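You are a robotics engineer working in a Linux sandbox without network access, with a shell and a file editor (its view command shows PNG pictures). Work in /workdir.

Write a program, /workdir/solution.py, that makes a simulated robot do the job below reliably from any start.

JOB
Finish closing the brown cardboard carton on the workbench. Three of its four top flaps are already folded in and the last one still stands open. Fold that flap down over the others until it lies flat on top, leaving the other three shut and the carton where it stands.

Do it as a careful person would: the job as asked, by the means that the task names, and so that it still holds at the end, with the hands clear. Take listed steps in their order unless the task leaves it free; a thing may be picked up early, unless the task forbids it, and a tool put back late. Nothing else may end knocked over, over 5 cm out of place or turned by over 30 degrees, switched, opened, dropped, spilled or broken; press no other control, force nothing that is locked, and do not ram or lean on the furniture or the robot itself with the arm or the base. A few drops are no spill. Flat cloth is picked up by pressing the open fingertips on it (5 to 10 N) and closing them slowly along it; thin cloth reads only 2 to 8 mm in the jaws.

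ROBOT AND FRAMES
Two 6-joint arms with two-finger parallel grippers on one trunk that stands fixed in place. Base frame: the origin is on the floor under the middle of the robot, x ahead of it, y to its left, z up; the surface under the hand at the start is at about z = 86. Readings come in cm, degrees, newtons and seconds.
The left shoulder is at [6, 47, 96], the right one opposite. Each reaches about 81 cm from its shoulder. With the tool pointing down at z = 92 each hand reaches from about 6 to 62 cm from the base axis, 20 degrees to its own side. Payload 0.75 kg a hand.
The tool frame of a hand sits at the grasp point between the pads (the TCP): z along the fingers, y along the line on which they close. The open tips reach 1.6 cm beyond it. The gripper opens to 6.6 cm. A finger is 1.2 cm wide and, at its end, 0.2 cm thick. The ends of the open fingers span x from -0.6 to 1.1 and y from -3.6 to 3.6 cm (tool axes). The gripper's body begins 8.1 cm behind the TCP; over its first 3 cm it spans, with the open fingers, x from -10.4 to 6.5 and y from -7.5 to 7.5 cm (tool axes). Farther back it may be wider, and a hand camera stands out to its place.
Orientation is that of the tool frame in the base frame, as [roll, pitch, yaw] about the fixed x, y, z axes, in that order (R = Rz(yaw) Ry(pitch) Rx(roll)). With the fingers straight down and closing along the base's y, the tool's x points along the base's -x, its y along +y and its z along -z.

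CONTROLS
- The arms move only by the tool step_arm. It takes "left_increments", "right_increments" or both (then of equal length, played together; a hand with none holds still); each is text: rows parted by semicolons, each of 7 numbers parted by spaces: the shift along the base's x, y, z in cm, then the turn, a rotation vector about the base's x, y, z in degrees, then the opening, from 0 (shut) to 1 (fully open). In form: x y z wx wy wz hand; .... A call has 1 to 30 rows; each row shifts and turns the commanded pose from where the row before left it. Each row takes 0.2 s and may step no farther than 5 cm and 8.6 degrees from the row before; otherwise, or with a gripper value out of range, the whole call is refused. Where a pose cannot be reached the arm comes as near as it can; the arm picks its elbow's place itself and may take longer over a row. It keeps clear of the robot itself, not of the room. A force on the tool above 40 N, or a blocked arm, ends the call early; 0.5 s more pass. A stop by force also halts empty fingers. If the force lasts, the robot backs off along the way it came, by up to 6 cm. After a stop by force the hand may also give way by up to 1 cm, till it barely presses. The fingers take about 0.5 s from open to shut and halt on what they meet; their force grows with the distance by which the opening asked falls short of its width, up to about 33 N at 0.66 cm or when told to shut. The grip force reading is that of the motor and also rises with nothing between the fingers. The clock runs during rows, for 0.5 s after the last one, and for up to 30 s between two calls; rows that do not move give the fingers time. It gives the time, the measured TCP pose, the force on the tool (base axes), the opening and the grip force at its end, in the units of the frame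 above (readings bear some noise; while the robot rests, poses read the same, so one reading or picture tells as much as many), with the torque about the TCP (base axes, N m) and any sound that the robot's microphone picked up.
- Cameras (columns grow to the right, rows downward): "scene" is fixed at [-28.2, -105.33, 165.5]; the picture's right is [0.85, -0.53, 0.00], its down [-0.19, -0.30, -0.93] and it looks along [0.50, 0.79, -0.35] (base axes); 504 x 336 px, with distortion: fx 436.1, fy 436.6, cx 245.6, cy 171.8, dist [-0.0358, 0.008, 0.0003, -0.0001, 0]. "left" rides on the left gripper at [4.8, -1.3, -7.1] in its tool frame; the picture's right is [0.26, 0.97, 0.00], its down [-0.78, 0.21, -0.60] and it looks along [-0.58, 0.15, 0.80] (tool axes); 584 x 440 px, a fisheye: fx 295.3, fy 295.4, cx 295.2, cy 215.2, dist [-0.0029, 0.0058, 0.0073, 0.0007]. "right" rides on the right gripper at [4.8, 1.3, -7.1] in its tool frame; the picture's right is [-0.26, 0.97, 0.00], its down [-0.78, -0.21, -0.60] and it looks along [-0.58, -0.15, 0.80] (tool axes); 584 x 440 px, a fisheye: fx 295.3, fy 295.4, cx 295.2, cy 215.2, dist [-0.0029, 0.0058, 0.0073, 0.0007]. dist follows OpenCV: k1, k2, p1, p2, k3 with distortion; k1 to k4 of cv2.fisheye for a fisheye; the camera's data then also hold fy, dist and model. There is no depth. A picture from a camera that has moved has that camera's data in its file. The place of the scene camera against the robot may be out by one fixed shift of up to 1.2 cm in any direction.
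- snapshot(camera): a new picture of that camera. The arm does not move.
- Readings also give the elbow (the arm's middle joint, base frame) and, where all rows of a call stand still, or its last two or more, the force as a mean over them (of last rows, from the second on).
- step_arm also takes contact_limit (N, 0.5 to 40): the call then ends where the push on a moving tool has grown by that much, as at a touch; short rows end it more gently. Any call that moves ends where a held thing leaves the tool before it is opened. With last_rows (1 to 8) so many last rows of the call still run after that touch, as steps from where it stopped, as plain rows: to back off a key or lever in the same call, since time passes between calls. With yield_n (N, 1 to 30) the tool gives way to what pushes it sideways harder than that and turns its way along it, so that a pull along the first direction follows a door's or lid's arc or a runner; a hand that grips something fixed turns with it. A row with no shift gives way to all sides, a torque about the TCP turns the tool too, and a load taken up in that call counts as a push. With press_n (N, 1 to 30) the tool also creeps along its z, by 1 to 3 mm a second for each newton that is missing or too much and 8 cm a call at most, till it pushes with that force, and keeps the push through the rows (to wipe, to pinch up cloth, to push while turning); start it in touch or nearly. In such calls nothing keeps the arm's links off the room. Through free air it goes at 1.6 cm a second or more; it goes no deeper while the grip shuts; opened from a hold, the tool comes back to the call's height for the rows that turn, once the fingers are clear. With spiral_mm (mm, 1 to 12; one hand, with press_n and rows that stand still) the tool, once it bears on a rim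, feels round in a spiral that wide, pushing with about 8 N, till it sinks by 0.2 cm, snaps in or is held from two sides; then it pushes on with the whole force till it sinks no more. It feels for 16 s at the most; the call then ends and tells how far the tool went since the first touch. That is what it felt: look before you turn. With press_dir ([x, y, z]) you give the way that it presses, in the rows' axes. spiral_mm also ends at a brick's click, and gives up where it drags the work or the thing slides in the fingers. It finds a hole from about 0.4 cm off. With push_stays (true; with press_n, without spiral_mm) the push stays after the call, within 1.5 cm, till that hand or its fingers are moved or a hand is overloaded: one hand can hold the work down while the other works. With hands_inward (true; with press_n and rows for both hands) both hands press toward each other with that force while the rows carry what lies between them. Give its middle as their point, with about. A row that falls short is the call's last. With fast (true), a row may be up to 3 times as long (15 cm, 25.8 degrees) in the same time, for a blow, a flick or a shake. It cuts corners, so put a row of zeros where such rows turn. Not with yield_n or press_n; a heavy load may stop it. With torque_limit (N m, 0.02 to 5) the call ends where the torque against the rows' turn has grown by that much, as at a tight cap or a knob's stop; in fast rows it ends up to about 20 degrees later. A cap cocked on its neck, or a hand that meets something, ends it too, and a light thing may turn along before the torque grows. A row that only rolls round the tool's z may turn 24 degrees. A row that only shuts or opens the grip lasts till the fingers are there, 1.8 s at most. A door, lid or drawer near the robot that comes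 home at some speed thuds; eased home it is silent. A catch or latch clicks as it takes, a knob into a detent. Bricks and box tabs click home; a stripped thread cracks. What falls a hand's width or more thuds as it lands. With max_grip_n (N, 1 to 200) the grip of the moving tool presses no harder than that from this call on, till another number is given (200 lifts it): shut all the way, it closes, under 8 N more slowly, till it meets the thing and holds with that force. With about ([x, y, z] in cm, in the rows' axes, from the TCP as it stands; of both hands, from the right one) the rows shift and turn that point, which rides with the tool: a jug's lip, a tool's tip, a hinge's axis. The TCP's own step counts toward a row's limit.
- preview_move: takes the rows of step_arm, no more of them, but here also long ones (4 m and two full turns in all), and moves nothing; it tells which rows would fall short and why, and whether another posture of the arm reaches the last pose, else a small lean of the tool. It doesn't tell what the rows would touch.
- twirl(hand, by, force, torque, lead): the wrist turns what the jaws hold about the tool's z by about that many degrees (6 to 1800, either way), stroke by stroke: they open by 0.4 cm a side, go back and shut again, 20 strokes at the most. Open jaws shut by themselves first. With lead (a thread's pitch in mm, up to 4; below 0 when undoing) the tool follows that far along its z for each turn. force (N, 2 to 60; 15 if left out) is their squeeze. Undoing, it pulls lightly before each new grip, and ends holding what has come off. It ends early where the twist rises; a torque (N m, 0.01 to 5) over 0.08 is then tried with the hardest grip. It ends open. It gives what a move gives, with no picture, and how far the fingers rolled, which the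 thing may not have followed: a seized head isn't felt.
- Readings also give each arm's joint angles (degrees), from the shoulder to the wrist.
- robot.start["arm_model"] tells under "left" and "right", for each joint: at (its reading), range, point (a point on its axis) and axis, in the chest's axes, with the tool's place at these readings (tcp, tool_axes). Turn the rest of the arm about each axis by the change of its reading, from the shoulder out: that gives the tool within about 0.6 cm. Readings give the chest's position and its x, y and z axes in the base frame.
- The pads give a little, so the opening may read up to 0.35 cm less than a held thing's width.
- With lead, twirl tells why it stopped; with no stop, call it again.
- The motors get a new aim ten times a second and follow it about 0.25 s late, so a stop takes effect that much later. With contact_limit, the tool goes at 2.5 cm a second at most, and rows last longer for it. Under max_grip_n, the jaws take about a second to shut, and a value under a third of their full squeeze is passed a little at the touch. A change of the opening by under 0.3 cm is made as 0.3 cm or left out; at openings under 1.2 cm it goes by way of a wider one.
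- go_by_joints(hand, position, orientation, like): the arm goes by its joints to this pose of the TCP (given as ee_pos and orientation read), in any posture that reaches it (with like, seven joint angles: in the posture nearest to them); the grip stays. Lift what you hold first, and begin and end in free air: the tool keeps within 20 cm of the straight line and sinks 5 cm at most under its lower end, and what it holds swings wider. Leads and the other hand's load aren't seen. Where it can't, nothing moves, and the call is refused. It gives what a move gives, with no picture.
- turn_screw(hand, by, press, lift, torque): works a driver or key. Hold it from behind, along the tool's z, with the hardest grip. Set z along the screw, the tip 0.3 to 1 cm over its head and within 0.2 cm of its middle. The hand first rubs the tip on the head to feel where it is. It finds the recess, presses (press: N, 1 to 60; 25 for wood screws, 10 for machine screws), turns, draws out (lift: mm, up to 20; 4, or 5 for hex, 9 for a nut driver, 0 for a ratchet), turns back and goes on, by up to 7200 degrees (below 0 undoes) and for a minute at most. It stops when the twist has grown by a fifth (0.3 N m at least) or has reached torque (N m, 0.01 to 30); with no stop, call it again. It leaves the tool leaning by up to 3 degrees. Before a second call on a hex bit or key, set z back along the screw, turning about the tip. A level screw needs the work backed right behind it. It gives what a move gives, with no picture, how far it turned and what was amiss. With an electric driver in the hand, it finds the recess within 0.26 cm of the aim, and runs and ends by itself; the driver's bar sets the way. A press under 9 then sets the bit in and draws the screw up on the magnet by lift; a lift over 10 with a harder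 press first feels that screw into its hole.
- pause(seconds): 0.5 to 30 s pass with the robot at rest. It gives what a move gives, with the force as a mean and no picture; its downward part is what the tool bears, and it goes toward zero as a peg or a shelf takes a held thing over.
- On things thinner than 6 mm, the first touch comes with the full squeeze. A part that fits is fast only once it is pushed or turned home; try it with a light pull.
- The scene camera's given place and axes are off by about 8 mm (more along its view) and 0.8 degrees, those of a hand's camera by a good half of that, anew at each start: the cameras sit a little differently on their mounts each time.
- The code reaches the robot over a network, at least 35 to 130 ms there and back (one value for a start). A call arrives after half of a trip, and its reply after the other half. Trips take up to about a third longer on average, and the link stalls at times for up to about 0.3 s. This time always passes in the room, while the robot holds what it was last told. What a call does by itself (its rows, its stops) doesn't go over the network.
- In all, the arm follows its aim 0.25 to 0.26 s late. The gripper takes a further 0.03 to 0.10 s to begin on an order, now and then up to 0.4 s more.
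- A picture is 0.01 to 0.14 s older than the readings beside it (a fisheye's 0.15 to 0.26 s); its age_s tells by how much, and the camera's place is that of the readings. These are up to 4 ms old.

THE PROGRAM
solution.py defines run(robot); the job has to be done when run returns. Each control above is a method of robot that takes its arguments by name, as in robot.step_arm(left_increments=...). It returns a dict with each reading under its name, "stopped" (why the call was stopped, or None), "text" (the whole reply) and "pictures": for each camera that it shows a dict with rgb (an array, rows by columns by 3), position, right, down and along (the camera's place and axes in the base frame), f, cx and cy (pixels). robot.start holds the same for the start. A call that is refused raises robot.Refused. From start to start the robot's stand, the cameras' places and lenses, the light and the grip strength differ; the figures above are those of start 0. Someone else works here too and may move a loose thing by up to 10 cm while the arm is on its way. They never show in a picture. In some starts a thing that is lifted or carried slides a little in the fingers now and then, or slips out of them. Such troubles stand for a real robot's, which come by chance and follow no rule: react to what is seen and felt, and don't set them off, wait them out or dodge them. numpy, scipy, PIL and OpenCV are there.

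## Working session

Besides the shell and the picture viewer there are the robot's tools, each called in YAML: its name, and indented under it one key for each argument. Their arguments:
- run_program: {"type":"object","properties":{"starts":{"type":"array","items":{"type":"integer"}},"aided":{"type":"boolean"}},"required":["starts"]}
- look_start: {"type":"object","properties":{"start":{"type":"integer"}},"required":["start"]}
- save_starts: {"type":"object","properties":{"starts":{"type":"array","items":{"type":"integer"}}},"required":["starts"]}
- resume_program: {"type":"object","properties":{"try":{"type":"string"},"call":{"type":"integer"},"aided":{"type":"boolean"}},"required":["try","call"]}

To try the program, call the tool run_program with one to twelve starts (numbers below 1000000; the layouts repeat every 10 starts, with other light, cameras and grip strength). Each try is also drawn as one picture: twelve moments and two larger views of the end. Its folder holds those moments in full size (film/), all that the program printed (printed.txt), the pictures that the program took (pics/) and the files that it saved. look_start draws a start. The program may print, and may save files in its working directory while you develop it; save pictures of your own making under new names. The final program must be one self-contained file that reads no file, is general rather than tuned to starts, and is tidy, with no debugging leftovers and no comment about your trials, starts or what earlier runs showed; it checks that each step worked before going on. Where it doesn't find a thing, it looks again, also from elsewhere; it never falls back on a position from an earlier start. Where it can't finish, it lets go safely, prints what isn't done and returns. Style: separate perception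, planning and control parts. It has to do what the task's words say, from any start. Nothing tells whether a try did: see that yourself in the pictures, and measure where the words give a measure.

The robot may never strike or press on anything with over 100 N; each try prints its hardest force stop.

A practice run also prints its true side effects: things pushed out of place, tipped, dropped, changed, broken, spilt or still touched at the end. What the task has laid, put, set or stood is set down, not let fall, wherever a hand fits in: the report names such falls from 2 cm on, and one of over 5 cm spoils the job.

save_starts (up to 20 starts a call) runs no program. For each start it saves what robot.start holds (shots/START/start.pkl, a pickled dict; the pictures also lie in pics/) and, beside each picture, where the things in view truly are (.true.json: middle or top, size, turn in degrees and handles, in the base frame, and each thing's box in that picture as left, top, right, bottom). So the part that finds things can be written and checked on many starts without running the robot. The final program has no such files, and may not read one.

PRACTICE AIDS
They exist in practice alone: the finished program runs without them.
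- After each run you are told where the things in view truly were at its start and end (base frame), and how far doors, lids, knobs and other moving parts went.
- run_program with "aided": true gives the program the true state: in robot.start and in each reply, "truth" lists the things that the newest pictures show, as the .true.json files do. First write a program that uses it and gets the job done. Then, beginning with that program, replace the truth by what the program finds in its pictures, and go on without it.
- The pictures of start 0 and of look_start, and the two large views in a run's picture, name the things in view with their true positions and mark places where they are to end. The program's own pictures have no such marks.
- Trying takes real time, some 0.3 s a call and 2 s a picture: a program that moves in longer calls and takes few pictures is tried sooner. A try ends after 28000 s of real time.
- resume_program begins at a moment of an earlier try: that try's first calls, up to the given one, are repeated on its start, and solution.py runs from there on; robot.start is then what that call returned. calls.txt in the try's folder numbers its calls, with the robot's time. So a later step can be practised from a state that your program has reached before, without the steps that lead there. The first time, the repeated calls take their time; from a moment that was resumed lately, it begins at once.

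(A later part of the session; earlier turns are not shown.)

run_program:
  starts: [0,2,4]
  aided: true

```text
start 0: the program ran to its end; ended at 60 s after 38 calls; force stops 0; side effects: none; picture: runs/007_start0/film.png
truly, at the start (base frame, cm): front carton flap middle [39.0, 1.6, 111.6], turned to 100.0 degrees (shut 0.0, open 255.0); back carton flap middle [39.0, -22.6, 104.2], turned to -0.0 degrees (shut 0.0, open 255.0); purple idler wheel bearing middle [30.0, 38.0, 88.6], slid to 0.0 (shut 0.0, open 0.7); pliers middle [28.3, 52.7, 86.8], turned -70.0 degrees; idler wheel middle [30.0, 38.0, 87.1], turned -180.0 degrees; printed spacer middle [30.0, -57.0, 86.9], turned -180.0 degrees; yellow idler wheel bearing middle [30.0, 30.0, 88.6], slid to 0.0 (shut 0.0, open 0.7); grey idler wheel bearing middle [38.0, 30.0, 88.6], slid to 0.0 (shut 0.0, open 0.7); idler wheel middle [30.0, 30.0, 87.1], turned -180.0 degrees; printed spacer middle [30.0, -65.0, 86.9], turned -180.0 degrees; right carton flap middle [29.4, -15.0, 104.2], turned to -0.0 degrees (shut 0.0, open 255.0); idler wheel middle [38.0, 30.0, 87.1], turned -180.0 degrees; mini printer load button middle [54.2, 45.7, 90.5], slid to -0.0 (shut 0.0, open 0.3); printed spacer middle [38.0, -65.0, 86.9], turned 180.0 degrees; mini printer home button middle [54.2, 49.1, 90.5], slid to -0.0 (shut 0.0, open 0.3); mini printer print button middle [54.2, 42.3, 90.5], slid to -0.0 (shut 0.0, open 0.3)
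truly, at the end (base frame, cm): front carton flap middle [39.0, -7.4, 104.2], turned to -0.0 degrees (shut 0.0, open 255.0); back carton flap middle [39.0, -22.6, 104.2], turned to -0.0 degrees (shut 0.0, open 255.0); right carton flap middle [29.4, -15.0, 104.2], turned to -0.0 degrees (shut 0.0, open 255.0); left carton flap middle [48.6, -15.0, 104.2], turned to -0.0 degrees (shut 0.0, open 255.0); purple idler wheel bearing middle [30.0, 38.0, 88.6], slid to 0.0 (shut 0.0, open 0.7); yellow idler wheel bearing middle [30.0, 30.0, 88.6], slid to 0.0 (shut 0.0, open 0.7); idler wheel middle [30.0, 38.0, 87.1], turned -180.0 degrees; grey idler wheel bearing middle [38.0, 30.0, 88.6], slid to 0.0 (shut 0.0, open 0.7); idler wheel middle [30.0, 30.0, 87.1], turned -180.0 degrees
truly, parts that move: front carton flap turns from 0 (shut) to 255 (open) degrees: 100 at the start, -0 to 100 on the way, -0 at the end; back carton flap turns from 0 (shut) to 255 (open) degrees: -0 at the start, -0 to -0 on the way, -0 at the end; purple idler wheel bearing slides from 0 (shut) to 7 (open) mm: 0 at the start, 0 to 0 on the way, 0 at the end; yellow idler wheel bearing slides from 0 (shut) to 7 (open) mm: 0 at the start, 0 to 0 on the way, 0 at the end; grey idler wheel bearing slides from 0 (shut) to 7 (open) mm: 0 at the start, 0 to 0 on the way, 0 at the end; right carton flap turns from 0 (shut) to 255 (open) degrees: -0 at the start, -0 to -0 on the way, -0 at the end; mini printer load button slides from 0 (shut) to 3 (open) mm: -0 at the start, -0 to -0 on the way, -0 at the end; mini printer home button slides from 0 (shut) to 3 (open) mm: -0 at the start, -0 to -0 on the way, -0 at the end
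  see None
   3.3 left [ 30.12  47.03 124.  ] [-0.07 -0.03 -0.08] [-9.6, 0.1, -16.6] elbow 66.7 [100.0]
   7.1 left [ 27.99  40.99 129.99] [0.11 0.13 0.22] [5.3, -1.7, 9.1] elbow 71.0 [100.0]
   8.9 right [ 30.07 -46.97 124.  ] [-0.12 -0.   -0.04] [-9.6, -0.2, -16.3] elbow 66.8 [100.0]
   12.7 right [ 27.99 -41.01 129.99] [ 0.11 -0.02  0.21] [2.3, 1.9, 4.5] elbow 70.8 [100.0]
  see (array([ 39.2, -14.9,  89.8,  96.1,  33.6,  29.7,  17.7]), array([0.67, 0.62, 0.48]), array([ 85, 109, 175]), array([0.02, 2.16, 1.94], dtype=float32))
   21.7 left [ 35.54  16.56 114.04] [-0.02  0.15  0.11] [2.3, 1.2, 7.1] elbow 117.8 [100.0]
  see (array([ 39. , -14.5,  89.9,  97.4,  33.6,  29.8,  17.9]), array([0.56, 0.65, 0.48]), array([ 52, 109, 175]), array([ inf, 2.19, 2.  ]))
   27.5 left [ 35.5    5.56 114.04] [-0.27  0.18 -0.53] [-7.5, 10.8, -5.0] elbow 105.9 [100.0]
   32.2 left [ 35.57  -2.31 113.81] [ 0.06  0.08 -0.6 ] [-10.8, 14.1, -7.1] elbow 83.1 [65.8]
  see (array([ 38.8, -14.7,  90.2,  64.7,  33.7,  29.7,  18. ]), array([0.64, 0.46]), array([109, 175]), array([2.02, 1.9 ], dtype=float32))
   39.5 left [ 35.73  -7.94 109.1 ] [ 0.16  0.24 -0.67] [-11.6, 21.5, -10.5] elbow 57.5 [14.2]
   40.9 left [ 35.73  -7.94 108.65] [ 0.2   0.12 -0.36] [4.6, -5.6, 8.0] elbow 57.6 [13.0]
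   42.3 left [ 35.73  -7.94 108.2 ] [ 0.19  0.06 -0.5 ] [5.2, -7.9, 7.7] elbow 58.7 [8.9]
   43.6 left [ 35.73  -7.94 107.75] [ 0.16  0.05 -0.61] [4.5, -7.0, 6.7] elbow 59.7 [4.7]
   45.0 left [ 35.73  -7.94 107.3 ] [ 0.17 -0.   -0.48] [4.9, -8.1, 7.5] elbow 60.3 [2.5]
  heard thud 46.4
   46.4 left [ 35.73  -7.94 106.85] [ 0.19 -0.06 -0.38] [8.3, -12.6, 11.7] elbow 61.1 [-0.0]
   47.8 left [ 35.73  -7.94 106.4 ] [ 0.2  -0.11  0.06] [9.2, -14.4, 15.0] elbow 61.6 [-0.0]
   49.2 left [ 35.73  -7.94 105.95] [ 0.19 -0.09  0.51] [8.7, -13.7, 16.5] elbow 62.5 [-0.0]
   51.3 left [ 35.73  -7.94 109.1 ] [ 0.06  0.18 -0.76] [-11.7, 21.5, -10.5] elbow 57.5 [-0.0]
   53.9 left [ 35.54  16.56 125.53] [ 0.68 -0.52 -0.72] [9.9, -8.4, 8.5] elbow 94.8 [-0.0]
   56.7 left [ 27.99  40.99 129.99] [-0.02 -0.02  0.1 ] [-7.3, -6.1, -15.8] elbow 72.8 [-0.0]
   59.7 right [ 27.99 -41.01 129.99] [-0.04 -0.01  0.07] [-7.3, 1.2, -13.8] elbow 68.1 [-0.0]
  see (array([ 38.8, -14.9,  90.4,   0.4,  33.7,  29.8,  18.1]), array([0.67, 0.66, 0.42]), array([110,  88, 150]), array([0.01, 0.02, 1.31], dtype=float32))
Done: the last flap lies flat on the carton and the hands are clear.

start 2: the program ran to its end; ended at 62 s after 39 calls; force stops 0; side effects: none; picture: runs/007_start2/film.png
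truly, at the start (base frame, cm): front carton flap middle [39.0, -3.4, 111.6], turned to 100.0 degrees (shut 0.0, open 255.0); back carton flap middle [39.0, -27.6, 104.2], turned to -0.0 degrees (shut 0.0, open 255.0); pliers middle [28.3, 47.7, 86.8], turned -70.0 degrees; right carton flap middle [29.4, -20.0, 104.2], turned to -0.0 degrees (shut 0.0, open 255.0); purple idler wheel bearing middle [30.0, 33.0, 88.6], slid to 0.0 (shut 0.0, open 0.7); idler wheel middle [30.0, 33.0, 87.1], turned -180.0 degrees; printed spacer middle [30.0, -62.0, 86.9], turned -180.0 degrees; wire brush middle [29.0, 68.0, 88.0], turned -80.0 degrees; sample spool middle [42.5, 62.0, 88.1], turned -70.0 degrees; left carton flap middle [48.6, -20.0, 104.2], turned to -0.0 degrees (shut 0.0, open 255.0); yellow idler wheel bearing middle [30.0, 25.0, 88.6], slid to 0.0 (shut 0.0, open 0.7); mini printer home button middle [54.2, 44.1, 90.5], slid to -0.0 (shut 0.0, open 0.3); black damper foot rubber cap middle [52.0, -43.0, 88.6], slid to -0.0 (shut 0.0, open 0.7); mini printer load button middle [54.2, 40.7, 90.5], slid to -0.0 (shut 0.0, open 0.3); grey idler wheel bearing middle [38.0, 25.0, 88.6], slid to 0.0 (shut 0.0, open 0.7); idler wheel middle [30.0, 25.0, 87.1], turned -180.0 degrees
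truly, at the end (base frame, cm): front carton flap middle [39.0, -12.4, 104.2], turned to -0.0 degrees (shut 0.0, open 255.0); back carton flap middle [39.0, -27.6, 104.2], turned to -0.0 degrees (shut 0.0, open 255.0); right carton flap middle [29.4, -20.0, 104.2], turned to -0.0 degrees (shut 0.0, open 255.0); left carton flap middle [48.6, -20.0, 104.2], turned to -0.0 degrees (shut 0.0, open 255.0); purple idler wheel bearing middle [30.0, 33.0, 88.6], slid to 0.0 (shut 0.0, open 0.7); idler wheel middle [30.0, 33.0, 87.1], turned -180.0 degrees; pliers middle [28.3, 47.7, 86.8], turned -70.0 degrees; yellow idler wheel bearing middle [30.0, 25.0, 88.6], slid to 0.0 (shut 0.0, open 0.7); open carton middle [39.0, -20.0, 95.0], turned -180.0 degrees
truly, parts that move: front carton flap turns from 0 (shut) to 255 (open) degrees: 100 at the start, -0 to 100 on the way, -0 at the end; back carton flap turns from 0 (shut) to 255 (open) degrees: -0 at the start, -0 to -0 on the way, -0 at the end; right carton flap turns from 0 (shut) to 255 (open) degrees: -0 at the start, -0 to -0 on the way, -0 at the end; purple idler wheel bearing slides from 0 (shut) to 7 (open) mm: 0 at the start, 0 to 0 on the way, 0 at the end; left carton flap turns from 0 (shut) to 255 (open) degrees: -0 at the start, -0 to -0 on the way, -0 at the end; yellow idler wheel bearing slides from 0 (shut) to 7 (open) mm: 0 at the start, 0 to 0 on the way, 0 at the end; mini printer home button slides from 0 (shut) to 3 (open) mm: -0 at the start, -0 to -0 on the way, -0 at the end; black damper foot rubber cap slides from 0 (shut) to 7 (open) mm: -0 at the start, -0 to -0 on the way, -0 at the end
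([0.65]), array([106]), array([2.55], dtype=float32))
   3.3 left [ 30.09  47.02 124.  ] [-0.03  0.05 -0.14] [-10.3, -0.8, -17.5] elbow 66.8 [100.0]
   7.5 left [ 27.99  41.   129.99] [-0.03  0.03  0.2 ] [0.4, -1.4, 5.4] elbow 73.6 [100.0]
   9.3 right [ 30.08 -47.02 124.  ] [-0.15  0.02 -0.07] [-11.0, -0.3, -17.4] elbow 67.0 [100.0]
   13.0 right [ 27.99 -41.   129.99] [ 0.48 -0.28 -0.3 ] [-3.0, 3.6, -15.7] elbow 65.1 [100.0]
  see (array([ 38.6, -20.5,  89.2,  98.9,  34. ,  30.1,  18. ]), array([0.7 , 0.66, 0.7 ]), array([ 85, 110, 106]), array([0.02, 2.09, 2.43], dtype=float32))
   22.5 left [ 31.86  11.3  114.46] [0.09 0.01 0.08] [3.3, 0.3, 7.5] elbow 116.7 [100.0]
  see (array([ 38.7, -20.5,  89.2, 102.1,  34. ,  30. ,  18. ]), array([0.58, 0.66, 0.72]), array([ 57, 110, 106]), array([0.02, 2.09, 2.44], dtype=float32))
   28.2 left [ 31.71   0.3  114.46] [-0.23  0.31 -0.79] [-6.4, 12.9, -3.8] elbow 102.1 [100.0]
   32.9 left [ 31.68  -7.6  114.2 ] [ 0.07  0.04 -0.79] [-8.1, 17.9, -8.9] elbow 77.4 [63.0]
  see (array([ 38.6, -20.6,  89.5,  61.8,  34.1,  30.1,  18.1]), array([0.62, 0.65]), array([110, 106]), array([2.07, 2.25], dtype=float32))
   40.2 left [ 31.75 -13.24 109.37] [-0.    0.21 -0.78] [-10.2, 26.3, -11.0] elbow 51.5 [16.0]
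   41.5 left [ 31.75 -13.24 108.92] [-0.06  0.02 -0.61] [4.5, -8.1, 8.5] elbow 51.7 [14.1]
   42.9 left [ 31.75 -13.24 108.47] [-0.07 -0.07 -0.49] [5.0, -8.1, 8.9] elbow 52.4 [12.0]
   44.3 left [ 31.75 -13.24 108.02] [-0.07 -0.09 -0.68] [4.4, -9.4, 7.6] elbow 53.5 [8.1]
   45.6 left [ 31.75 -13.24 107.57] [-0.08 -0.06 -0.89] [5.8, -12.1, 9.2] elbow 54.6 [3.9]
   47.0 left [ 31.75 -13.24 107.12] [-0.09 -0.09 -1.06] [6.2, -13.9, 8.6] elbow 55.8 [-0.0]
   48.3 left [ 31.75 -13.24 106.67] [-0.02 -0.2  -0.62] [4.7, -10.0, 8.5] elbow 56.1 [-0.0]
   49.7 left [ 31.75 -13.24 106.22] [-0.   -0.24 -0.18] [9.9, -22.2, 15.9] elbow 57.2 [-0.0]
   51.8 left [ 31.75 -13.24 109.37] [-0.2   0.03 -1.14] [-11.8, 25.9, -10.5] elbow 51.5 [-0.0]
   54.4 left [ 31.86  11.3  126.04] [ 0.57 -0.86 -1.08] [9.6, -10.9, 7.9] elbow 93.9 [-0.0]
   57.6 left [ 27.99  41.   129.99] [-0.13 -0.15 -0.2 ] [-3.0, -5.5, -9.5] elbow 75.8 [-0.0]
   61.2 right [ 27.99 -41.   129.99] [ 0.43 -0.17 -0.08] [6.0, -3.3, 11.2] elbow 64.5 [-0.0]
  see (array([ 38.6, -20.5,  89.6,   0.2,  34.3,  30. ,  18.2]), array([0.61, 0.65, 0.65]), array([110,  84,  81]), array([0.01, 0.02, 0.01], dtype=float32))
Done: the last flap lies flat on the carton and the hands are clear.

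start 4: the program ran to its end; ended at 58 s after 36 calls; force stops 0; side effects: none; picture: runs/007_start4/film.png
truly, at the start (base frame, cm): front carton flap middle [44.0, 1.6, 111.6], turned to 100.0 degrees (shut 0.0, open 255.0); purple idler wheel bearing middle [35.0, 38.0, 88.6], slid to 0.0 (shut 0.0, open 0.7); pliers middle [33.3, 52.7, 86.8], turned -70.0 degrees; back carton flap middle [44.0, -22.6, 104.2], turned to -0.0 degrees (shut 0.0, open 255.0); idler wheel middle [35.0, 38.0, 87.1], turned -180.0 degrees; printed spacer middle [35.0, -57.0, 86.9], turned -180.0 degrees; yellow idler wheel bearing middle [35.0, 30.0, 88.6], slid to 0.0 (shut 0.0, open 0.7); idler wheel middle [35.0, 30.0, 87.1], turned -180.0 degrees; right carton flap middle [34.4, -15.0, 104.2], turned to -0.0 degrees (shut 0.0, open 255.0); printed spacer middle [35.0, -65.0, 86.9], turned -180.0 degrees; grey idler wheel bearing middle [43.0, 30.0, 88.6], slid to 0.0 (shut 0.0, open 0.7); idler wheel middle [43.0, 30.0, 87.1], turned -180.0 degrees; wire brush middle [34.0, 73.0, 88.0], turned -80.0 degrees; printed spacer middle [43.0, -65.0, 86.9], turned 180.0 degrees; sample spool middle [47.5, 67.0, 88.1], turned -70.0 degrees; mini printer load button middle [59.2, 45.7, 90.5], slid to -0.0 (shut 0.0, open 0.3)
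truly, at the end (base frame, cm): front carton flap middle [44.0, -7.4, 104.2], turned to -0.0 degrees (shut 0.0, open 255.0); back carton flap middle [44.0, -22.6, 104.2], turned to -0.0 degrees (shut 0.0, open 255.0); right carton flap middle [34.4, -15.0, 104.2], turned to -0.0 degrees (shut 0.0, open 255.0); purple idler wheel bearing middle [35.0, 38.0, 88.6], slid to 0.0 (shut 0.0, open 0.7); yellow idler wheel bearing middle [35.0, 30.0, 88.6], slid to 0.0 (shut 0.0, open 0.7); idler wheel middle [35.0, 38.0, 87.1], turned -180.0 degrees; left carton flap middle [53.6, -15.0, 104.2], turned to -0.0 degrees (shut 0.0, open 255.0); idler wheel middle [35.0, 30.0, 87.1], turned -180.0 degrees
truly, parts that move: front carton flap turns from 0 (shut) to 255 (open) degrees: 100 at the start, -0 to 100 on the way, -0 at the end; purple idler wheel bearing slides from 0 (shut) to 7 (open) mm: 0 at the start, 0 to 0 on the way, 0 at the end; back carton flap turns from 0 (shut) to 255 (open) degrees: -0 at the start, -0 to -0 on the way, -0 at the end; yellow idler wheel bearing slides from 0 (shut) to 7 (open) mm: 0 at the start, 0 to 0 on the way, 0 at the end; right carton flap turns from 0 (shut) to 255 (open) degrees: -0 at the start, -0 to -0 on the way, -0 at the end; grey idler wheel bearing slides from 0 (shut) to 7 (open) mm: 0 at the start, 0 to 0 on the way, 0 at the end; mini printer load button slides from 0 (shut) to 3 (open) mm: -0 at the start, -0 to -0 on the way, -0 at the end; black damper foot rubber cap slides from 0 (shut) to 7 (open) mm: -0 at the start, -0 to -0 on the way, -0 at the end
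  see (array([ 45. , -15.5,  88.6, 103.9,  34. ,  29.9,  17.9]), array([0.74]), array([102]), array([inf]))
   3.3 left [ 30.07  47.08 124.  ] [-0.1   0.01 -0.06] [-9.8, -0.9, -16.6] elbow 66.8 [100.0]
   7.2 left [ 28.    40.99 129.99] [ 0.46  0.29 -0.02] [8.1, -0.3, 10.7] elbow 75.8 [100.0]
   9.0 right [ 30.08 -46.98 124.  ] [-0.13  0.01 -0.04] [-10.3, -1.0, -14.7] elbow 66.9 [100.0]
   12.7 right [ 28.   -41.01 129.99] [ 0.48 -0.18 -0.07] [7.3, -0.7, 10.1] elbow 71.2 [100.0]
  see (array([ 45. , -15.2,  88.5, 100.1,  34. ,  30.1,  17.8]), array([0.56, 0.66, 0.74]), array([ 93, 117, 102]), array([0.02, 2.24,  inf]))
   22.1 left [ 42.07  16.51 114.22] [-0.11  0.09  0.15] [2.2, 1.8, 6.4] elbow 105.8 [100.0]
  see (array([ 45.1, -15.3,  88.1,  98.7,  33.8,  30.1,  17.8]), array([0.62, 0.66, 0.72]), array([ 55, 117, 102]), array([0.02, 2.21,  inf]))
   27.9 left [ 41.78   5.51 114.22] [-0.25  0.26 -0.43] [-11.2, 11.0, -4.6] elbow 94.9 [100.0]
   32.7 left [ 41.67  -2.43 113.98] [ 0.08  0.28 -0.57] [-10.7, 13.4, -5.2] elbow 71.2 [65.8]
  see (array([ 44.9, -15.2,  88.8,  65.4,  34. ,  30.1,  17.8]), array([0.62, 0.68]), array([118, 102]), array([2.19,  inf]))
   40.0 left [ 41.69  -8.14 109.17] [ 0.06  0.22 -0.55] [-13.4, 19.4, -7.2] elbow 38.9 [15.2]
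   41.4 left [ 41.69  -8.14 108.72] [ 0.09  0.14 -0.24] [3.2, -3.0, 8.3] elbow 39.2 [13.9]
   42.8 left [ 41.69  -8.14 108.27] [ 0.18  0.08 -1.15] [10.9, -13.0, 8.2] elbow 41.3 [4.7]
  heard thud 44.2
   44.2 left [ 41.69  -8.14 107.82] [ 0.22 -0.03 -1.36] [16.8, -20.8, 13.3] elbow 42.6 [-0.0]
   45.5 left [ 41.69  -8.14 107.37] [ 0.23 -0.04 -0.92] [15.5, -20.3, 13.3] elbow 43.5 [-0.0]
   46.9 left [ 41.69  -8.14 106.92] [ 0.22 -0.02 -0.48] [16.4, -19.9, 15.9] elbow 44.9 [-0.0]
   48.7 left [ 41.69  -8.14 109.17] [-0.02  0.17 -0.56] [-18.3, 25.5, -12.6] elbow 39.0 [-0.0]
   51.4 left [ 42.07  16.51 125.79] [ 0.96 -0.51 -1.27] [15.6, -7.6, 9.2] elbow 82.5 [-0.0]
   54.5 left [ 28.    40.99 129.99] [ 0.59  0.36 -0.23] [1.8, -2.3, -9.9] elbow 75.9 [-0.0]
   57.3 right [ 28.   -41.01 129.99] [ 0.23 -0.13  0.03] [6.9, -0.1, 10.8] elbow 71.4 [-0.0]
  see (array([ 45. , -15.4,  90.2,   0. ,  34.3,  29.8,  18.1]), array([0.66, 0.62, 0.68]), array([110,  97,  75]), array([0.01, 0.01,  inf]))
Done: the last flap lies flat on the carton and the hands are clear.
```

```bash
cd /workdir && ls -la . dev runs && cat dev/part1.py
```

```text
.:
total 13708
drwxr-xr-x  7 agent agent    4096 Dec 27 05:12 .
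drwxr-xr-x 22 root  root     4096 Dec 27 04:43 ..
drwxr-xr-x  2 agent agent    4096 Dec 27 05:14 dev
-rw-r--r--  1 agent agent    1690 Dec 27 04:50 kin.py
-rw-r--r--  1 agent agent 3948071 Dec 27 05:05 m.png
-rw-r--r--  1 agent agent 3593570 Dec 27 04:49 m_right.png
-rw-r--r--  1 agent agent 3869283 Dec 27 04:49 m_scene.png
-rw-r--r--  1 agent agent 2528969 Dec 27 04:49 m_scene2.png
-rw-r--r--  1 agent agent     455 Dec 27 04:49 montage.py
drwxr-xr-x  2 agent agent    4096 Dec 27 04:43 pics
drwxr-xr-x 24 agent agent    4096 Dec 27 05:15 runs
drwxr-xr-x 22 agent agent    4096 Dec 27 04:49 shots
-rw-r--r--  1 agent agent   31847 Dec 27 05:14 solution.py
drwxr-xr-x  3 agent agent    4096 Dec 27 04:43 start0
-rw-r--r--  1 agent agent     480 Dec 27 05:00 t1.py
-rw-r--r--  1 agent agent    1144 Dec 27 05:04 t2.py
-rw-r--r--  1 agent agent    1142 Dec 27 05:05 t3.py
-rw-r--r--  1 agent agent     990 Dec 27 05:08 t4.py
-rw-r--r--  1 agent agent    1009 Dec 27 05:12 t5.py

dev:
total 52
drwxr-xr-x 2 agent agent  4096 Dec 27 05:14 .
drwxr-xr-x 7 agent agent  4096 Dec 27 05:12 ..
-rw-r--r-- 1 agent agent  1930 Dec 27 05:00 common.py
-rw-r--r-- 1 agent agent   924 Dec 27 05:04 ds.py
-rw-r--r-- 1 agent agent 18632 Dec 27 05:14 part1.py
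-rw-r--r-- 1 agent agent 12137 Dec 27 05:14 part2.py
-rw-r--r-- 1 agent agent  1078 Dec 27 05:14 trace.py

runs:
total 96
drwxr-xr-x 24 agent agent 4096 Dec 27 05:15 .
drwxr-xr-x  7 agent agent 4096 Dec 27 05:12 ..
drwxr-xr-x  4 agent agent 4096 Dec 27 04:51 002_start1
drwxr-xr-x  4 agent agent 4096 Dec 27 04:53 003_start1
drwxr-xr-x  4 agent agent 4096 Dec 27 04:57 004_start0
drwxr-xr-x  4 agent agent 4096 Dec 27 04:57 004_start2
drwxr-xr-x  4 agent agent 4096 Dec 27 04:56 004_start4
drwxr-xr-x  4 agent agent 4096 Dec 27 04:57 004_start9
drwxr-xr-x  3 agent agent 4096 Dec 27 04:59 005_start2
drwxr-xr-x  4 agent agent 4096 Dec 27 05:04 006_start0
drwxr-xr-x  4 agent agent 4096 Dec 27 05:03 006_start1
drwxr-xr-x  4 agent agent 4096 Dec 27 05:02 006_start10
drwxr-xr-x  4 agent agent 4096 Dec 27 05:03 006_start11
drwxr-xr-x  4 agent agent 4096 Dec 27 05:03 006_start12
drwxr-xr-x  4 agent agent 4096 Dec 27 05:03 006_start15
drwxr-xr-x  4 agent agent 4096 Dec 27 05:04 006_start2
drwxr-xr-x  4 agent agent 4096 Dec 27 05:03 006_start3
drwxr-xr-x  4 agent agent 4096 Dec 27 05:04 006_start5
drwxr-xr-x  4 agent agent 4096 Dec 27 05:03 006_start6
drwxr-xr-x  4 agent agent 4096 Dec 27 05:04 006_start7
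drwxr-xr-x  4 agent agent 4096 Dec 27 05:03 006_start8
drwxr-xr-x  4 agent agent 4096 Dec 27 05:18 007_start0
drwxr-xr-x  4 agent agent 4096 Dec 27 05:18 007_start2
drwxr-xr-x  4 agent agent 4096 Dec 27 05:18 007_start4
"""Fold the last open top flap of a cardboard carton flat.

Perception fits a model of the carton to the pictures of all three cameras.
Planning lays an arc for the shut fingertips about the flap's hinge.
Control follows the arc in stages, feels the flap home and checks the result.
Lengths are in cm and angles in degrees, in the robot's base frame.
"""
from dataclasses import dataclass
from functools import cache, cached_property
from itertools import product

import cv2
import numpy as np
from scipy.spatial.transform import Rotation

UP = np.array([0.0, 0.0, 1.0])
BENCH_Z = 86.0


def heading(azimuth):
    """Level unit vector at this angle from the base's x."""
    return np.array([np.cos(np.radians(azimuth)), np.sin(np.radians(azimuth)), 0.0])


def azimuth_of(vector):
    return np.degrees(np.arctan2(vector[1], vector[0]))


def wrapped(angle):
    return (angle + 180.0) % 360.0 - 180.0


def ramp(value, zero, one):
    return np.clip((value - zero) / (one - zero), 0.0, 1.0)


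@dataclass(frozen=True)
class Carton:
    """A box whose last flap is hinged on the rim that faces the azimuth `yaw`.

    `angle` is the flap's opening (0 is flat), `length` runs along the hinge and
    `width` across it. The sizes given here are nominal; the fit refines them.
    """
    x: float
    y: float
    yaw: float
    angle: float
    length: float = 34.0
    width: float = 30.0
    height: float = 18.0

    @property
    def outward(self):
        return heading(self.yaw)

    @property
    def along(self):
        return heading(self.yaw - 90.0)

    @property
    def top(self):
        return np.array([self.x, self.y, BENCH_Z + self.height])

    @property
    def hinge(self):
        return self.top + self.outward * self.width / 2

    @property
    def flap_length(self):
        return self.width / 2

    def flap_axes(self, angle):
        """Direction from the hinge to the free edge, and the outer face's normal."""
        cos, sin = np.cos(np.radians(angle)), np.sin(np.radians(angle))
        return UP * sin - self.outward * cos, UP * cos + self.outward * sin


# ---------------------------------------------------------------- perception

PARAMETERS = ("x", "y", "yaw", "angle", "length", "width", "height")
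PARAMETER_SPREAD = np.array([20.0, 20.0, 30.0, 30.0, 0.7, 0.7, 0.7])
SCENE_CAMERA_SPREAD = np.array([0.7, 0.7, 0.7, 0.8, 0.8, 0.8])
HAND_CAMERA_SPREAD = np.array([2.5, 2.5, 2.5, 0.6, 0.6, 0.6])
NO_OFFSET = np.zeros(6)
EDGE_NOISE_PX = 3.0
EDGE_SLOPE = 0.03
EDGE_DIRECTIONS = 24
GRID_STEP = 1.25
SEARCH_X = np.arange(15.0, 75.0, GRID_STEP)
SEARCH_Y = np.arange(-54.0, 55.0, GRID_STEP)
SEARCH_YAWS = np.arange(-180.0, 180.0, 5.0)
SEARCH_ANGLES = (0.0, 20.0, 40.0, 60.0, 80.0, 100.0, 120.0, 140.0)
FLAP_ANGLES = (0.0, 4.0, 10.0, *np.arange(20.0, 141.0, 10.0))
MIN_SUPPORT = 0.45
MIN_POINTS = 30
FLAT_ANGLE = 3.0
GAP_DARKNESS = 0.08
MOVED_DISTANCE = 2.8
MOVED_TURN = 7.0


class View:
    """One picture: its camera model and the maps that the fit works on."""

    def __init__(self, picture):
        self.picture = picture
        self.position = np.array(picture["position"], float)
        self.axes = np.array([picture[axis] for axis in ("right", "down", "along")], float)
        self.fisheye = picture.get("model") == "fisheye"
        self.spread = HAND_CAMERA_SPREAD if self.fisheye else SCENE_CAMERA_SPREAD
        rgb = cv2.GaussianBlur(np.asarray(picture["rgb"], np.float32), (0, 0), 1.0)
        red, green, blue = np.log(rgb + 8.0).transpose(2, 0, 1)
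        warmth = red - blue
        hue = (red - green) / np.maximum(warmth, 0.05)
        self.light = (red + green + blue) / 3
        colour = np.dstack([self.light, warmth, 2 * (red - green)])
        down, right = np.gradient(colour, axis=(0, 1))
        self.slopes = cv2.GaussianBlur(
            np.dstack([np.sum(a * b, axis=2) for a, b in ((right, right), (right, down), (down, down))]),
            (0, 0), 0.7)
        tan = (ramp(warmth, 0.10, 0.20) * ramp(warmth, 1.25, 1.05) * ramp(hue, 0.0, 0.12)
               * ramp(hue, 0.55, 0.45) * ramp(rgb[..., 0], 35.0, 60.0))
        self.card = tan * ramp(cv2.blur(np.hypot(down[..., 0], right[..., 0]), (3, 3)), 0.08, 0.025)

    def project(self, points, offset=NO_OFFSET):
        """Pixels of points; `offset` corrects the camera by a turn and a shift."""
        turn = Rotation.from_rotvec(offset[:3], degrees=True).as_matrix()
        local = (points - self.position - offset[3:]) @ (turn @ self.axes).T
        radius = np.maximum(np.hypot(local[..., 0], local[..., 1]), 1e-9)
        angle = np.minimum(np.arctan2(radius, local[..., 2]), 1.35)
        dist = self.picture["dist"]
        ideal, terms = (angle, dist[:4]) if self.fisheye else (np.tan(angle), dist[:2])
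        bent = ideal * (1 + sum(k * ideal ** (2 * i + 2) for i, k in enumerate(terms)))
        focal = [self.picture["f"], self.picture.get("fy", self.picture["f"])]
        centre = [self.picture["cx"], self.picture["cy"]]
        return centre + focal * local[..., :2] * (bent / radius)[..., None]

    def contains(self, pixels):
        rows, columns = self.light.shape
        return np.all((pixels >= 2) & (pixels <= [columns - 3, rows - 3]), axis=-1)

    @staticmethod
    def sample(image, pixels):
        """Values of an image at a two-dimensional array of pixels."""
        return cv2.remap(image, pixels.astype(np.float32), None, cv2.INTER_LINEAR,
                         borderMode=cv2.BORDER_REPLICATE)

    def edge_strength(self, pixels, normals):
        """How clearly cardboard ends at these pixels, going along the normals (0 to 1)."""
        xx, xy, yy = self.sample(self.slopes, pixels).transpose(2, 0, 1)
        right, down = normals[..., 0], normals[..., 1]
        across = xx * right ** 2 + 2 * xy * right * down + yy * down ** 2
        lengthwise = xx + yy - across
        return (across / (across + 5 * lengthwise + EDGE_SLOPE ** 2)
                * self.sample(self.card, pixels - 5 * normals))

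    @cached_property
    def edge_maps(self):
        """Edge strength near each pixel, at half size, for each direction of the normal."""
        rows, columns = self.light.shape
        pixels = np.dstack(np.meshgrid(np.arange(0, columns, 2), np.arange(0, rows, 2)))
        normals = [heading(360 * i / EDGE_DIRECTIONS)[:2] for i in range(EDGE_DIRECTIONS)]
        disc = cv2.getStructuringElement(cv2.MORPH_ELLIPSE, (5, 5))
        return np.array([cv2.dilate(self.edge_strength(pixels, normal), disc) for normal in normals])


def faces(carton):
    """The model's rectangles as (middle, half side, other half side); the flap comes last."""
    along, outward = carton.along * carton.length / 2, carton.outward * carton.width / 2
    rise = UP * carton.height / 2
    middle = carton.top - rise
    flap = carton.flap_axes(carton.angle)[0] * carton.flap_length / 2
    return [(carton.top, along, outward),
            (middle + outward, rise, along), (middle - outward, along, rise),
            (middle + along, outward, rise), (middle - along, rise, outward),
            (carton.hinge + flap + 0.1 * UP, flap, along)]


def slot(carton):
    """The gap between the two inner flaps that the last flap is to cover, as a rectangle."""
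    half_run = carton.outward * carton.flap_length / 2
    half_gap = max(carton.length / 2 - carton.flap_length, 0.5)
    return carton.hinge - half_run, carton.along * half_gap, half_run


def border(middle, first, second, count):
    """Points round a rectangle, and the unit vectors that lead from them into it."""
    spread = np.linspace(-0.88, 0.88, count)[:, None]
    sides = [(first, second), (-first, second), (second, first), (-second, first)]
    points = [middle + across + spread * run for across, run in sides]
    inward = [np.tile(-across / np.linalg.norm(across), (count, 1)) for across, _ in sides]
    return np.vstack(points), np.vstack(inward)


def outline(carton):
    """Points on the model's edges, the way to the card beside each, and that card's normal."""
    parts = [(*border(*face, 10), np.cross(face[1], face[2])) for face in faces(carton)]
    round_slot, into_slot = border(*slot(carton), 5)
    parts.insert(0, (round_slot, -into_slot, UP))
    points, to_card, normals = zip(*parts)
    normals = [np.tile(normal / np.linalg.norm(normal), (len(part), 1))
               for part, normal in zip(points, normals)]
    on_flap = np.arange(sum(map(len, points))) >= sum(map(len, points[:-1]))
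    return np.vstack(points), np.vstack(to_card), np.vstack(normals), on_flap


def behind_flap(carton, points, eye):
    """Which points the flap hides from an eye."""
    middle, first, second = faces(carton)[-1]
    normal = np.cross(first, second)
    rays = eye - points
    share = ((middle - points) @ normal) / (rays @ normal + 1e-9)
    hit = points + share[:, None] * rays - middle
    return ((share > 0) & (share < 1) & (np.abs(hit @ first) < first @ first)
            & (np.abs(hit @ second) < second @ second))


def seen_edges(carton, view, offset):
    """Outline points in view: their indices, pixels and normals, which lead off the card."""
    points, to_card, normals, on_flap = outline(carton)
    rays = view.position - points
    facing = np.sum(rays * normals, axis=1) / np.linalg.norm(rays, axis=1)
    open_to_view = np.where(on_flap, np.abs(facing) > 0.1,
                            (facing > 0.1) & ~behind_flap(carton, points + to_card, view.position))
    pixels = view.project(points, offset)
    tangents = view.project(points + np.cross(normals, to_card), offset) - pixels
    across = tangents[:, ::-1] * [1, -1] / (np.linalg.norm(tangents, axis=1)[:, None] + 1e-9)
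    card_side = np.sum((view.project(points + to_card, offset) - pixels) * across, axis=1)
    index = np.flatnonzero(open_to_view & view.contains(pixels))
    return index, pixels[index], (-across * np.sign(card_side)[:, None])[index]


def nearest_edges(view, pixels, normals, reach):
    """For each pixel, the distance along its normal to the best edge, and that edge's strength."""
    steps = np.arange(-reach, reach + 0.1, 0.5)
    normals = normals[:, None]
    strength = view.edge_strength(pixels[:, None] + steps[:, None] * normals, normals)
    centred = cv2.blur(strength, (5, 1), borderType=cv2.BORDER_REPLICATE)
    best = np.argmax(centred * (1 - 0.3 * (steps / reach) ** 2), axis=1)
    return steps[best], strength[np.arange(len(best)), best]


def rough_offset(carton, view):
    """The camera turn that best lays the model's outline on the picture's edges."""
    index, pixels, normals = seen_edges(carton, view, NO_OFFSET)
    if len(index) < 15:
        return NO_OFFSET
    reach = 30 if view.fisheye else 18
    shifts = np.array(list(product(range(-reach, reach + 1, 2), repeat=2)), float)
    strength = view.edge_strength(pixels[:, None] + shifts, normals[:, None]).mean(axis=0)
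    side = reach + 1
    strength = cv2.GaussianBlur(strength.reshape(side, side), (0, 0), 1.2).ravel()
    right, down = shifts[np.argmax(strength * (1 - 0.15 * np.sum(shifts ** 2, axis=1) / reach ** 2))]
    return np.array([*np.degrees(np.array([-down, right]) / view.picture["f"]), 0, 0, 0, 0])


@dataclass(frozen=True)
class Sighting:
    """A fitted carton, with each view's camera correction and share of edges found."""
    carton: Carton
    views: list
    offsets: np.ndarray
    support: np.ndarray
    points: np.ndarray

    @property
    def score(self):
        return float(self.points @ (self.support - 0.35))


def refine(guess, views):
    """Fit the carton and each camera's error to the edges in the pictures."""
    size = len(PARAMETERS)
    prior = np.concatenate([[getattr(guess, name) for name in PARAMETERS], np.zeros(6 * len(views))])
    spread = np.concatenate([PARAMETER_SPREAD] + [view.spread for view in views])
    state = np.concatenate([prior[:size]] + [rough_offset(guess, view) for view in views])
    for reach in (10, 8, 6, 4, 3, 3):
        carton = Carton(*state[:size])
        points = outline(carton)[0]
        varied = [outline(Carton(*(state[:size] + 0.01 * unit)))[0] for unit in np.eye(size)]
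        slopes, misses, weights = [], [], []
        for number, view in enumerate(views):
            own = slice(size + 6 * number, size + 6 * number + 6)
            index, pixels, normals = seen_edges(carton, view, state[own])
            if len(index) == 0:
                continue
            moved = np.tile(pixels, (len(state), 1, 1))
            moved[:size] = view.project(np.array(varied)[:, index], state[own])
            moved[own] = [view.project(points[index], state[own] + 0.01 * unit) for unit in np.eye(6)]
            miss, strength = nearest_edges(view, pixels, normals, reach)
            slopes.append(np.sum((moved - pixels) * normals, axis=2).T / 0.01)
            misses.append(miss)
            weights.append(strength / EDGE_NOISE_PX ** 2)
        if not slopes:
            break
        slope, miss, weight = np.vstack(slopes), np.concatenate(misses), np.concatenate(weights)
        change = np.zeros(len(state))
        for _ in range(4):
            trust = weight / (1 + ((miss - slope @ change) / (0.4 * reach)) ** 2)
            change = np.linalg.solve(slope.T @ (trust[:, None] * slope) + np.diag(spread ** -2.0),
                                     slope.T @ (trust * miss) + (prior - state) / spread ** 2)
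        state = state + change
        state[PARAMETERS.index("angle")] = np.clip(state[PARAMETERS.index("angle")], 0.0, 180.0)
    carton, offsets = Carton(*state[:size]), state[size:].reshape(-1, 6)
    support, counts = [], []
    for view, offset in zip(views, offsets):
        index, pixels, normals = seen_edges(carton, view, offset)
        miss, strength = nearest_edges(view, pixels, normals, 4) if len(index) else (np.zeros(1),) * 2
        support.append(np.mean(strength * (np.abs(miss) <= 1.5)))
        counts.append(len(index))
    return Sighting(carton, views, offsets, np.array(support), np.array(counts))


def guesses(view, yaws, count):
    """The cartons whose level edges (rim, slot and the flap's free edge) best fit one view."""
    margin = int(36 / GRID_STEP)
    xs = SEARCH_X[0] + GRID_STEP * np.arange(-margin, len(SEARCH_X) + margin)
    ys = SEARCH_Y[0] + GRID_STEP * np.arange(-margin, len(SEARCH_Y) + margin)

    @cache
    def plane(z):
        cells = np.stack(np.meshgrid(xs, ys, z, indexing="ij"), axis=-1)[:, :, 0]
        pixels = view.project(cells)
        inside = view.contains(pixels)
        column, row = (np.where(inside[..., None], pixels, 0) / 2 + 0.5).astype(int).transpose(2, 0, 1)
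        return np.gradient(pixels, axis=(0, 1)), inside, row, column

    @cache
    def evidence(z, direction):
        """Over a level plane, the strength of an edge that runs towards this azimuth."""
        (by_x, by_y), inside, row, column = plane(z)
        run = heading(direction)
        tangent = by_x * run[0] + by_y * run[1]
        normal = np.arctan2(tangent[..., 0], -tangent[..., 1]) / (2 * np.pi) * EDGE_DIRECTIONS
        strength = view.edge_maps[np.rint(normal).astype(int) % EDGE_DIRECTIONS, row, column]
        return np.where(inside, strength, 0.25).astype(np.float32)

    def edge_score(middle, half, count):
        """Mean evidence along an edge that has the card on its left, seen from above."""
        strength = evidence(round(middle[2], 1), round(azimuth_of(half)) % 360)
        points = middle + np.linspace(-0.9, 0.9, count)[:, None] * half
        steps = np.rint(points[:, :2] / GRID_STEP).astype(int) + margin
        return sum(strength[i:i + len(SEARCH_X), j:j + len(SEARCH_Y)] for i, j in steps) / count

    scores = np.zeros((len(yaws), len(SEARCH_ANGLES), len(SEARCH_X), len(SEARCH_Y)), np.float32)
    for i, yaw in enumerate(yaws):
        carton = Carton(0.0, 0.0, yaw, 0.0)
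        top, along, outward = faces(carton)[0]
        rim = (edge_score(top + outward, -along, 8) + edge_score(top - outward, along, 8)
               + edge_score(top + along, outward, 8) + edge_score(top - along, -outward, 8))
        middle, across, run = slot(carton)
        gap = (edge_score(middle + across, -run, 4) + edge_score(middle - across, run, 4)) / 2
        for j, angle in enumerate(SEARCH_ANGLES):
            free_edge = carton.hinge + carton.flap_length * carton.flap_axes(angle)[0]
            flap = np.maximum(edge_score(free_edge, along, 8), edge_score(free_edge, -along, 8))
            scores[i, j] = rim + (gap + flap if angle > 0 else 0.8)
    found = []
    for _ in range(count):
        i, j, row, column = np.unravel_index(np.argmax(scores), scores.shape)
        found.append(Carton(SEARCH_X[row], SEARCH_Y[column], yaws[i], SEARCH_ANGLES[j]))
        scores[np.ix_(np.abs(wrapped(yaws - yaws[i])) < 12,
                      np.abs(np.array(SEARCH_ANGLES) - SEARCH_ANGLES[j]) < 15,
                      np.abs(SEARCH_X - SEARCH_X[row]) < 5,
                      np.abs(SEARCH_Y - SEARCH_Y[column]) < 5)] = -np.inf
    return found


def find_carton(views, last=None):
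    """The best-fitting carton, or None. `last` is where it was seen a moment ago."""
    yaws = SEARCH_YAWS if last is None else SEARCH_YAWS[np.abs(wrapped(SEARCH_YAWS - last.yaw)) <= 60]
    candidates = [guess for view in views for guess in guesses(view, yaws, 5)]
    if last is not None:
        candidates.append(Carton(last.x, last.y, last.yaw, last.angle))
    best = max((refine(guess, views) for guess in candidates), key=lambda fit: fit.score)
    place = best.carton.x, best.carton.y, best.carton.yaw
    others = [refine(Carton(*place, angle), views) for angle in FLAP_ANGLES]
    best = max([best] + others, key=lambda fit: fit.score)
    convincing = (best.support >= MIN_SUPPORT) & (best.points >= MIN_POINTS)
    return best if convincing.sum() >= min(2, len(views)) else None


def gap_darkness(sighting, number):
    """How dark the slot or the shadow under a raised flap shows in one view (0 for none)."""
    carton, view = sighting.carton, sighting.views[number]
    across, along = np.meshgrid(np.arange(-7.0, carton.flap_length - 3, 0.2), np.arange(-8.0, 8.1, 0.5),
                                indexing="ij")
    patch = carton.top + across[..., None] * carton.outward + along[..., None] * carton.along
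    pixels = view.project(patch, sighting.offsets[number])
    if not view.contains(pixels).all():
        return np.inf
    light = view.sample(view.light, pixels)
    shadow_line = cv2.morphologyEx(light, cv2.MORPH_BLACKHAT, np.ones((25, 1), np.uint8))
    dark_patch = np.median(light) - np.percentile(light, 3)
    return max(np.percentile(shadow_line.max(axis=0), 30), dark_patch - 0.4)
```

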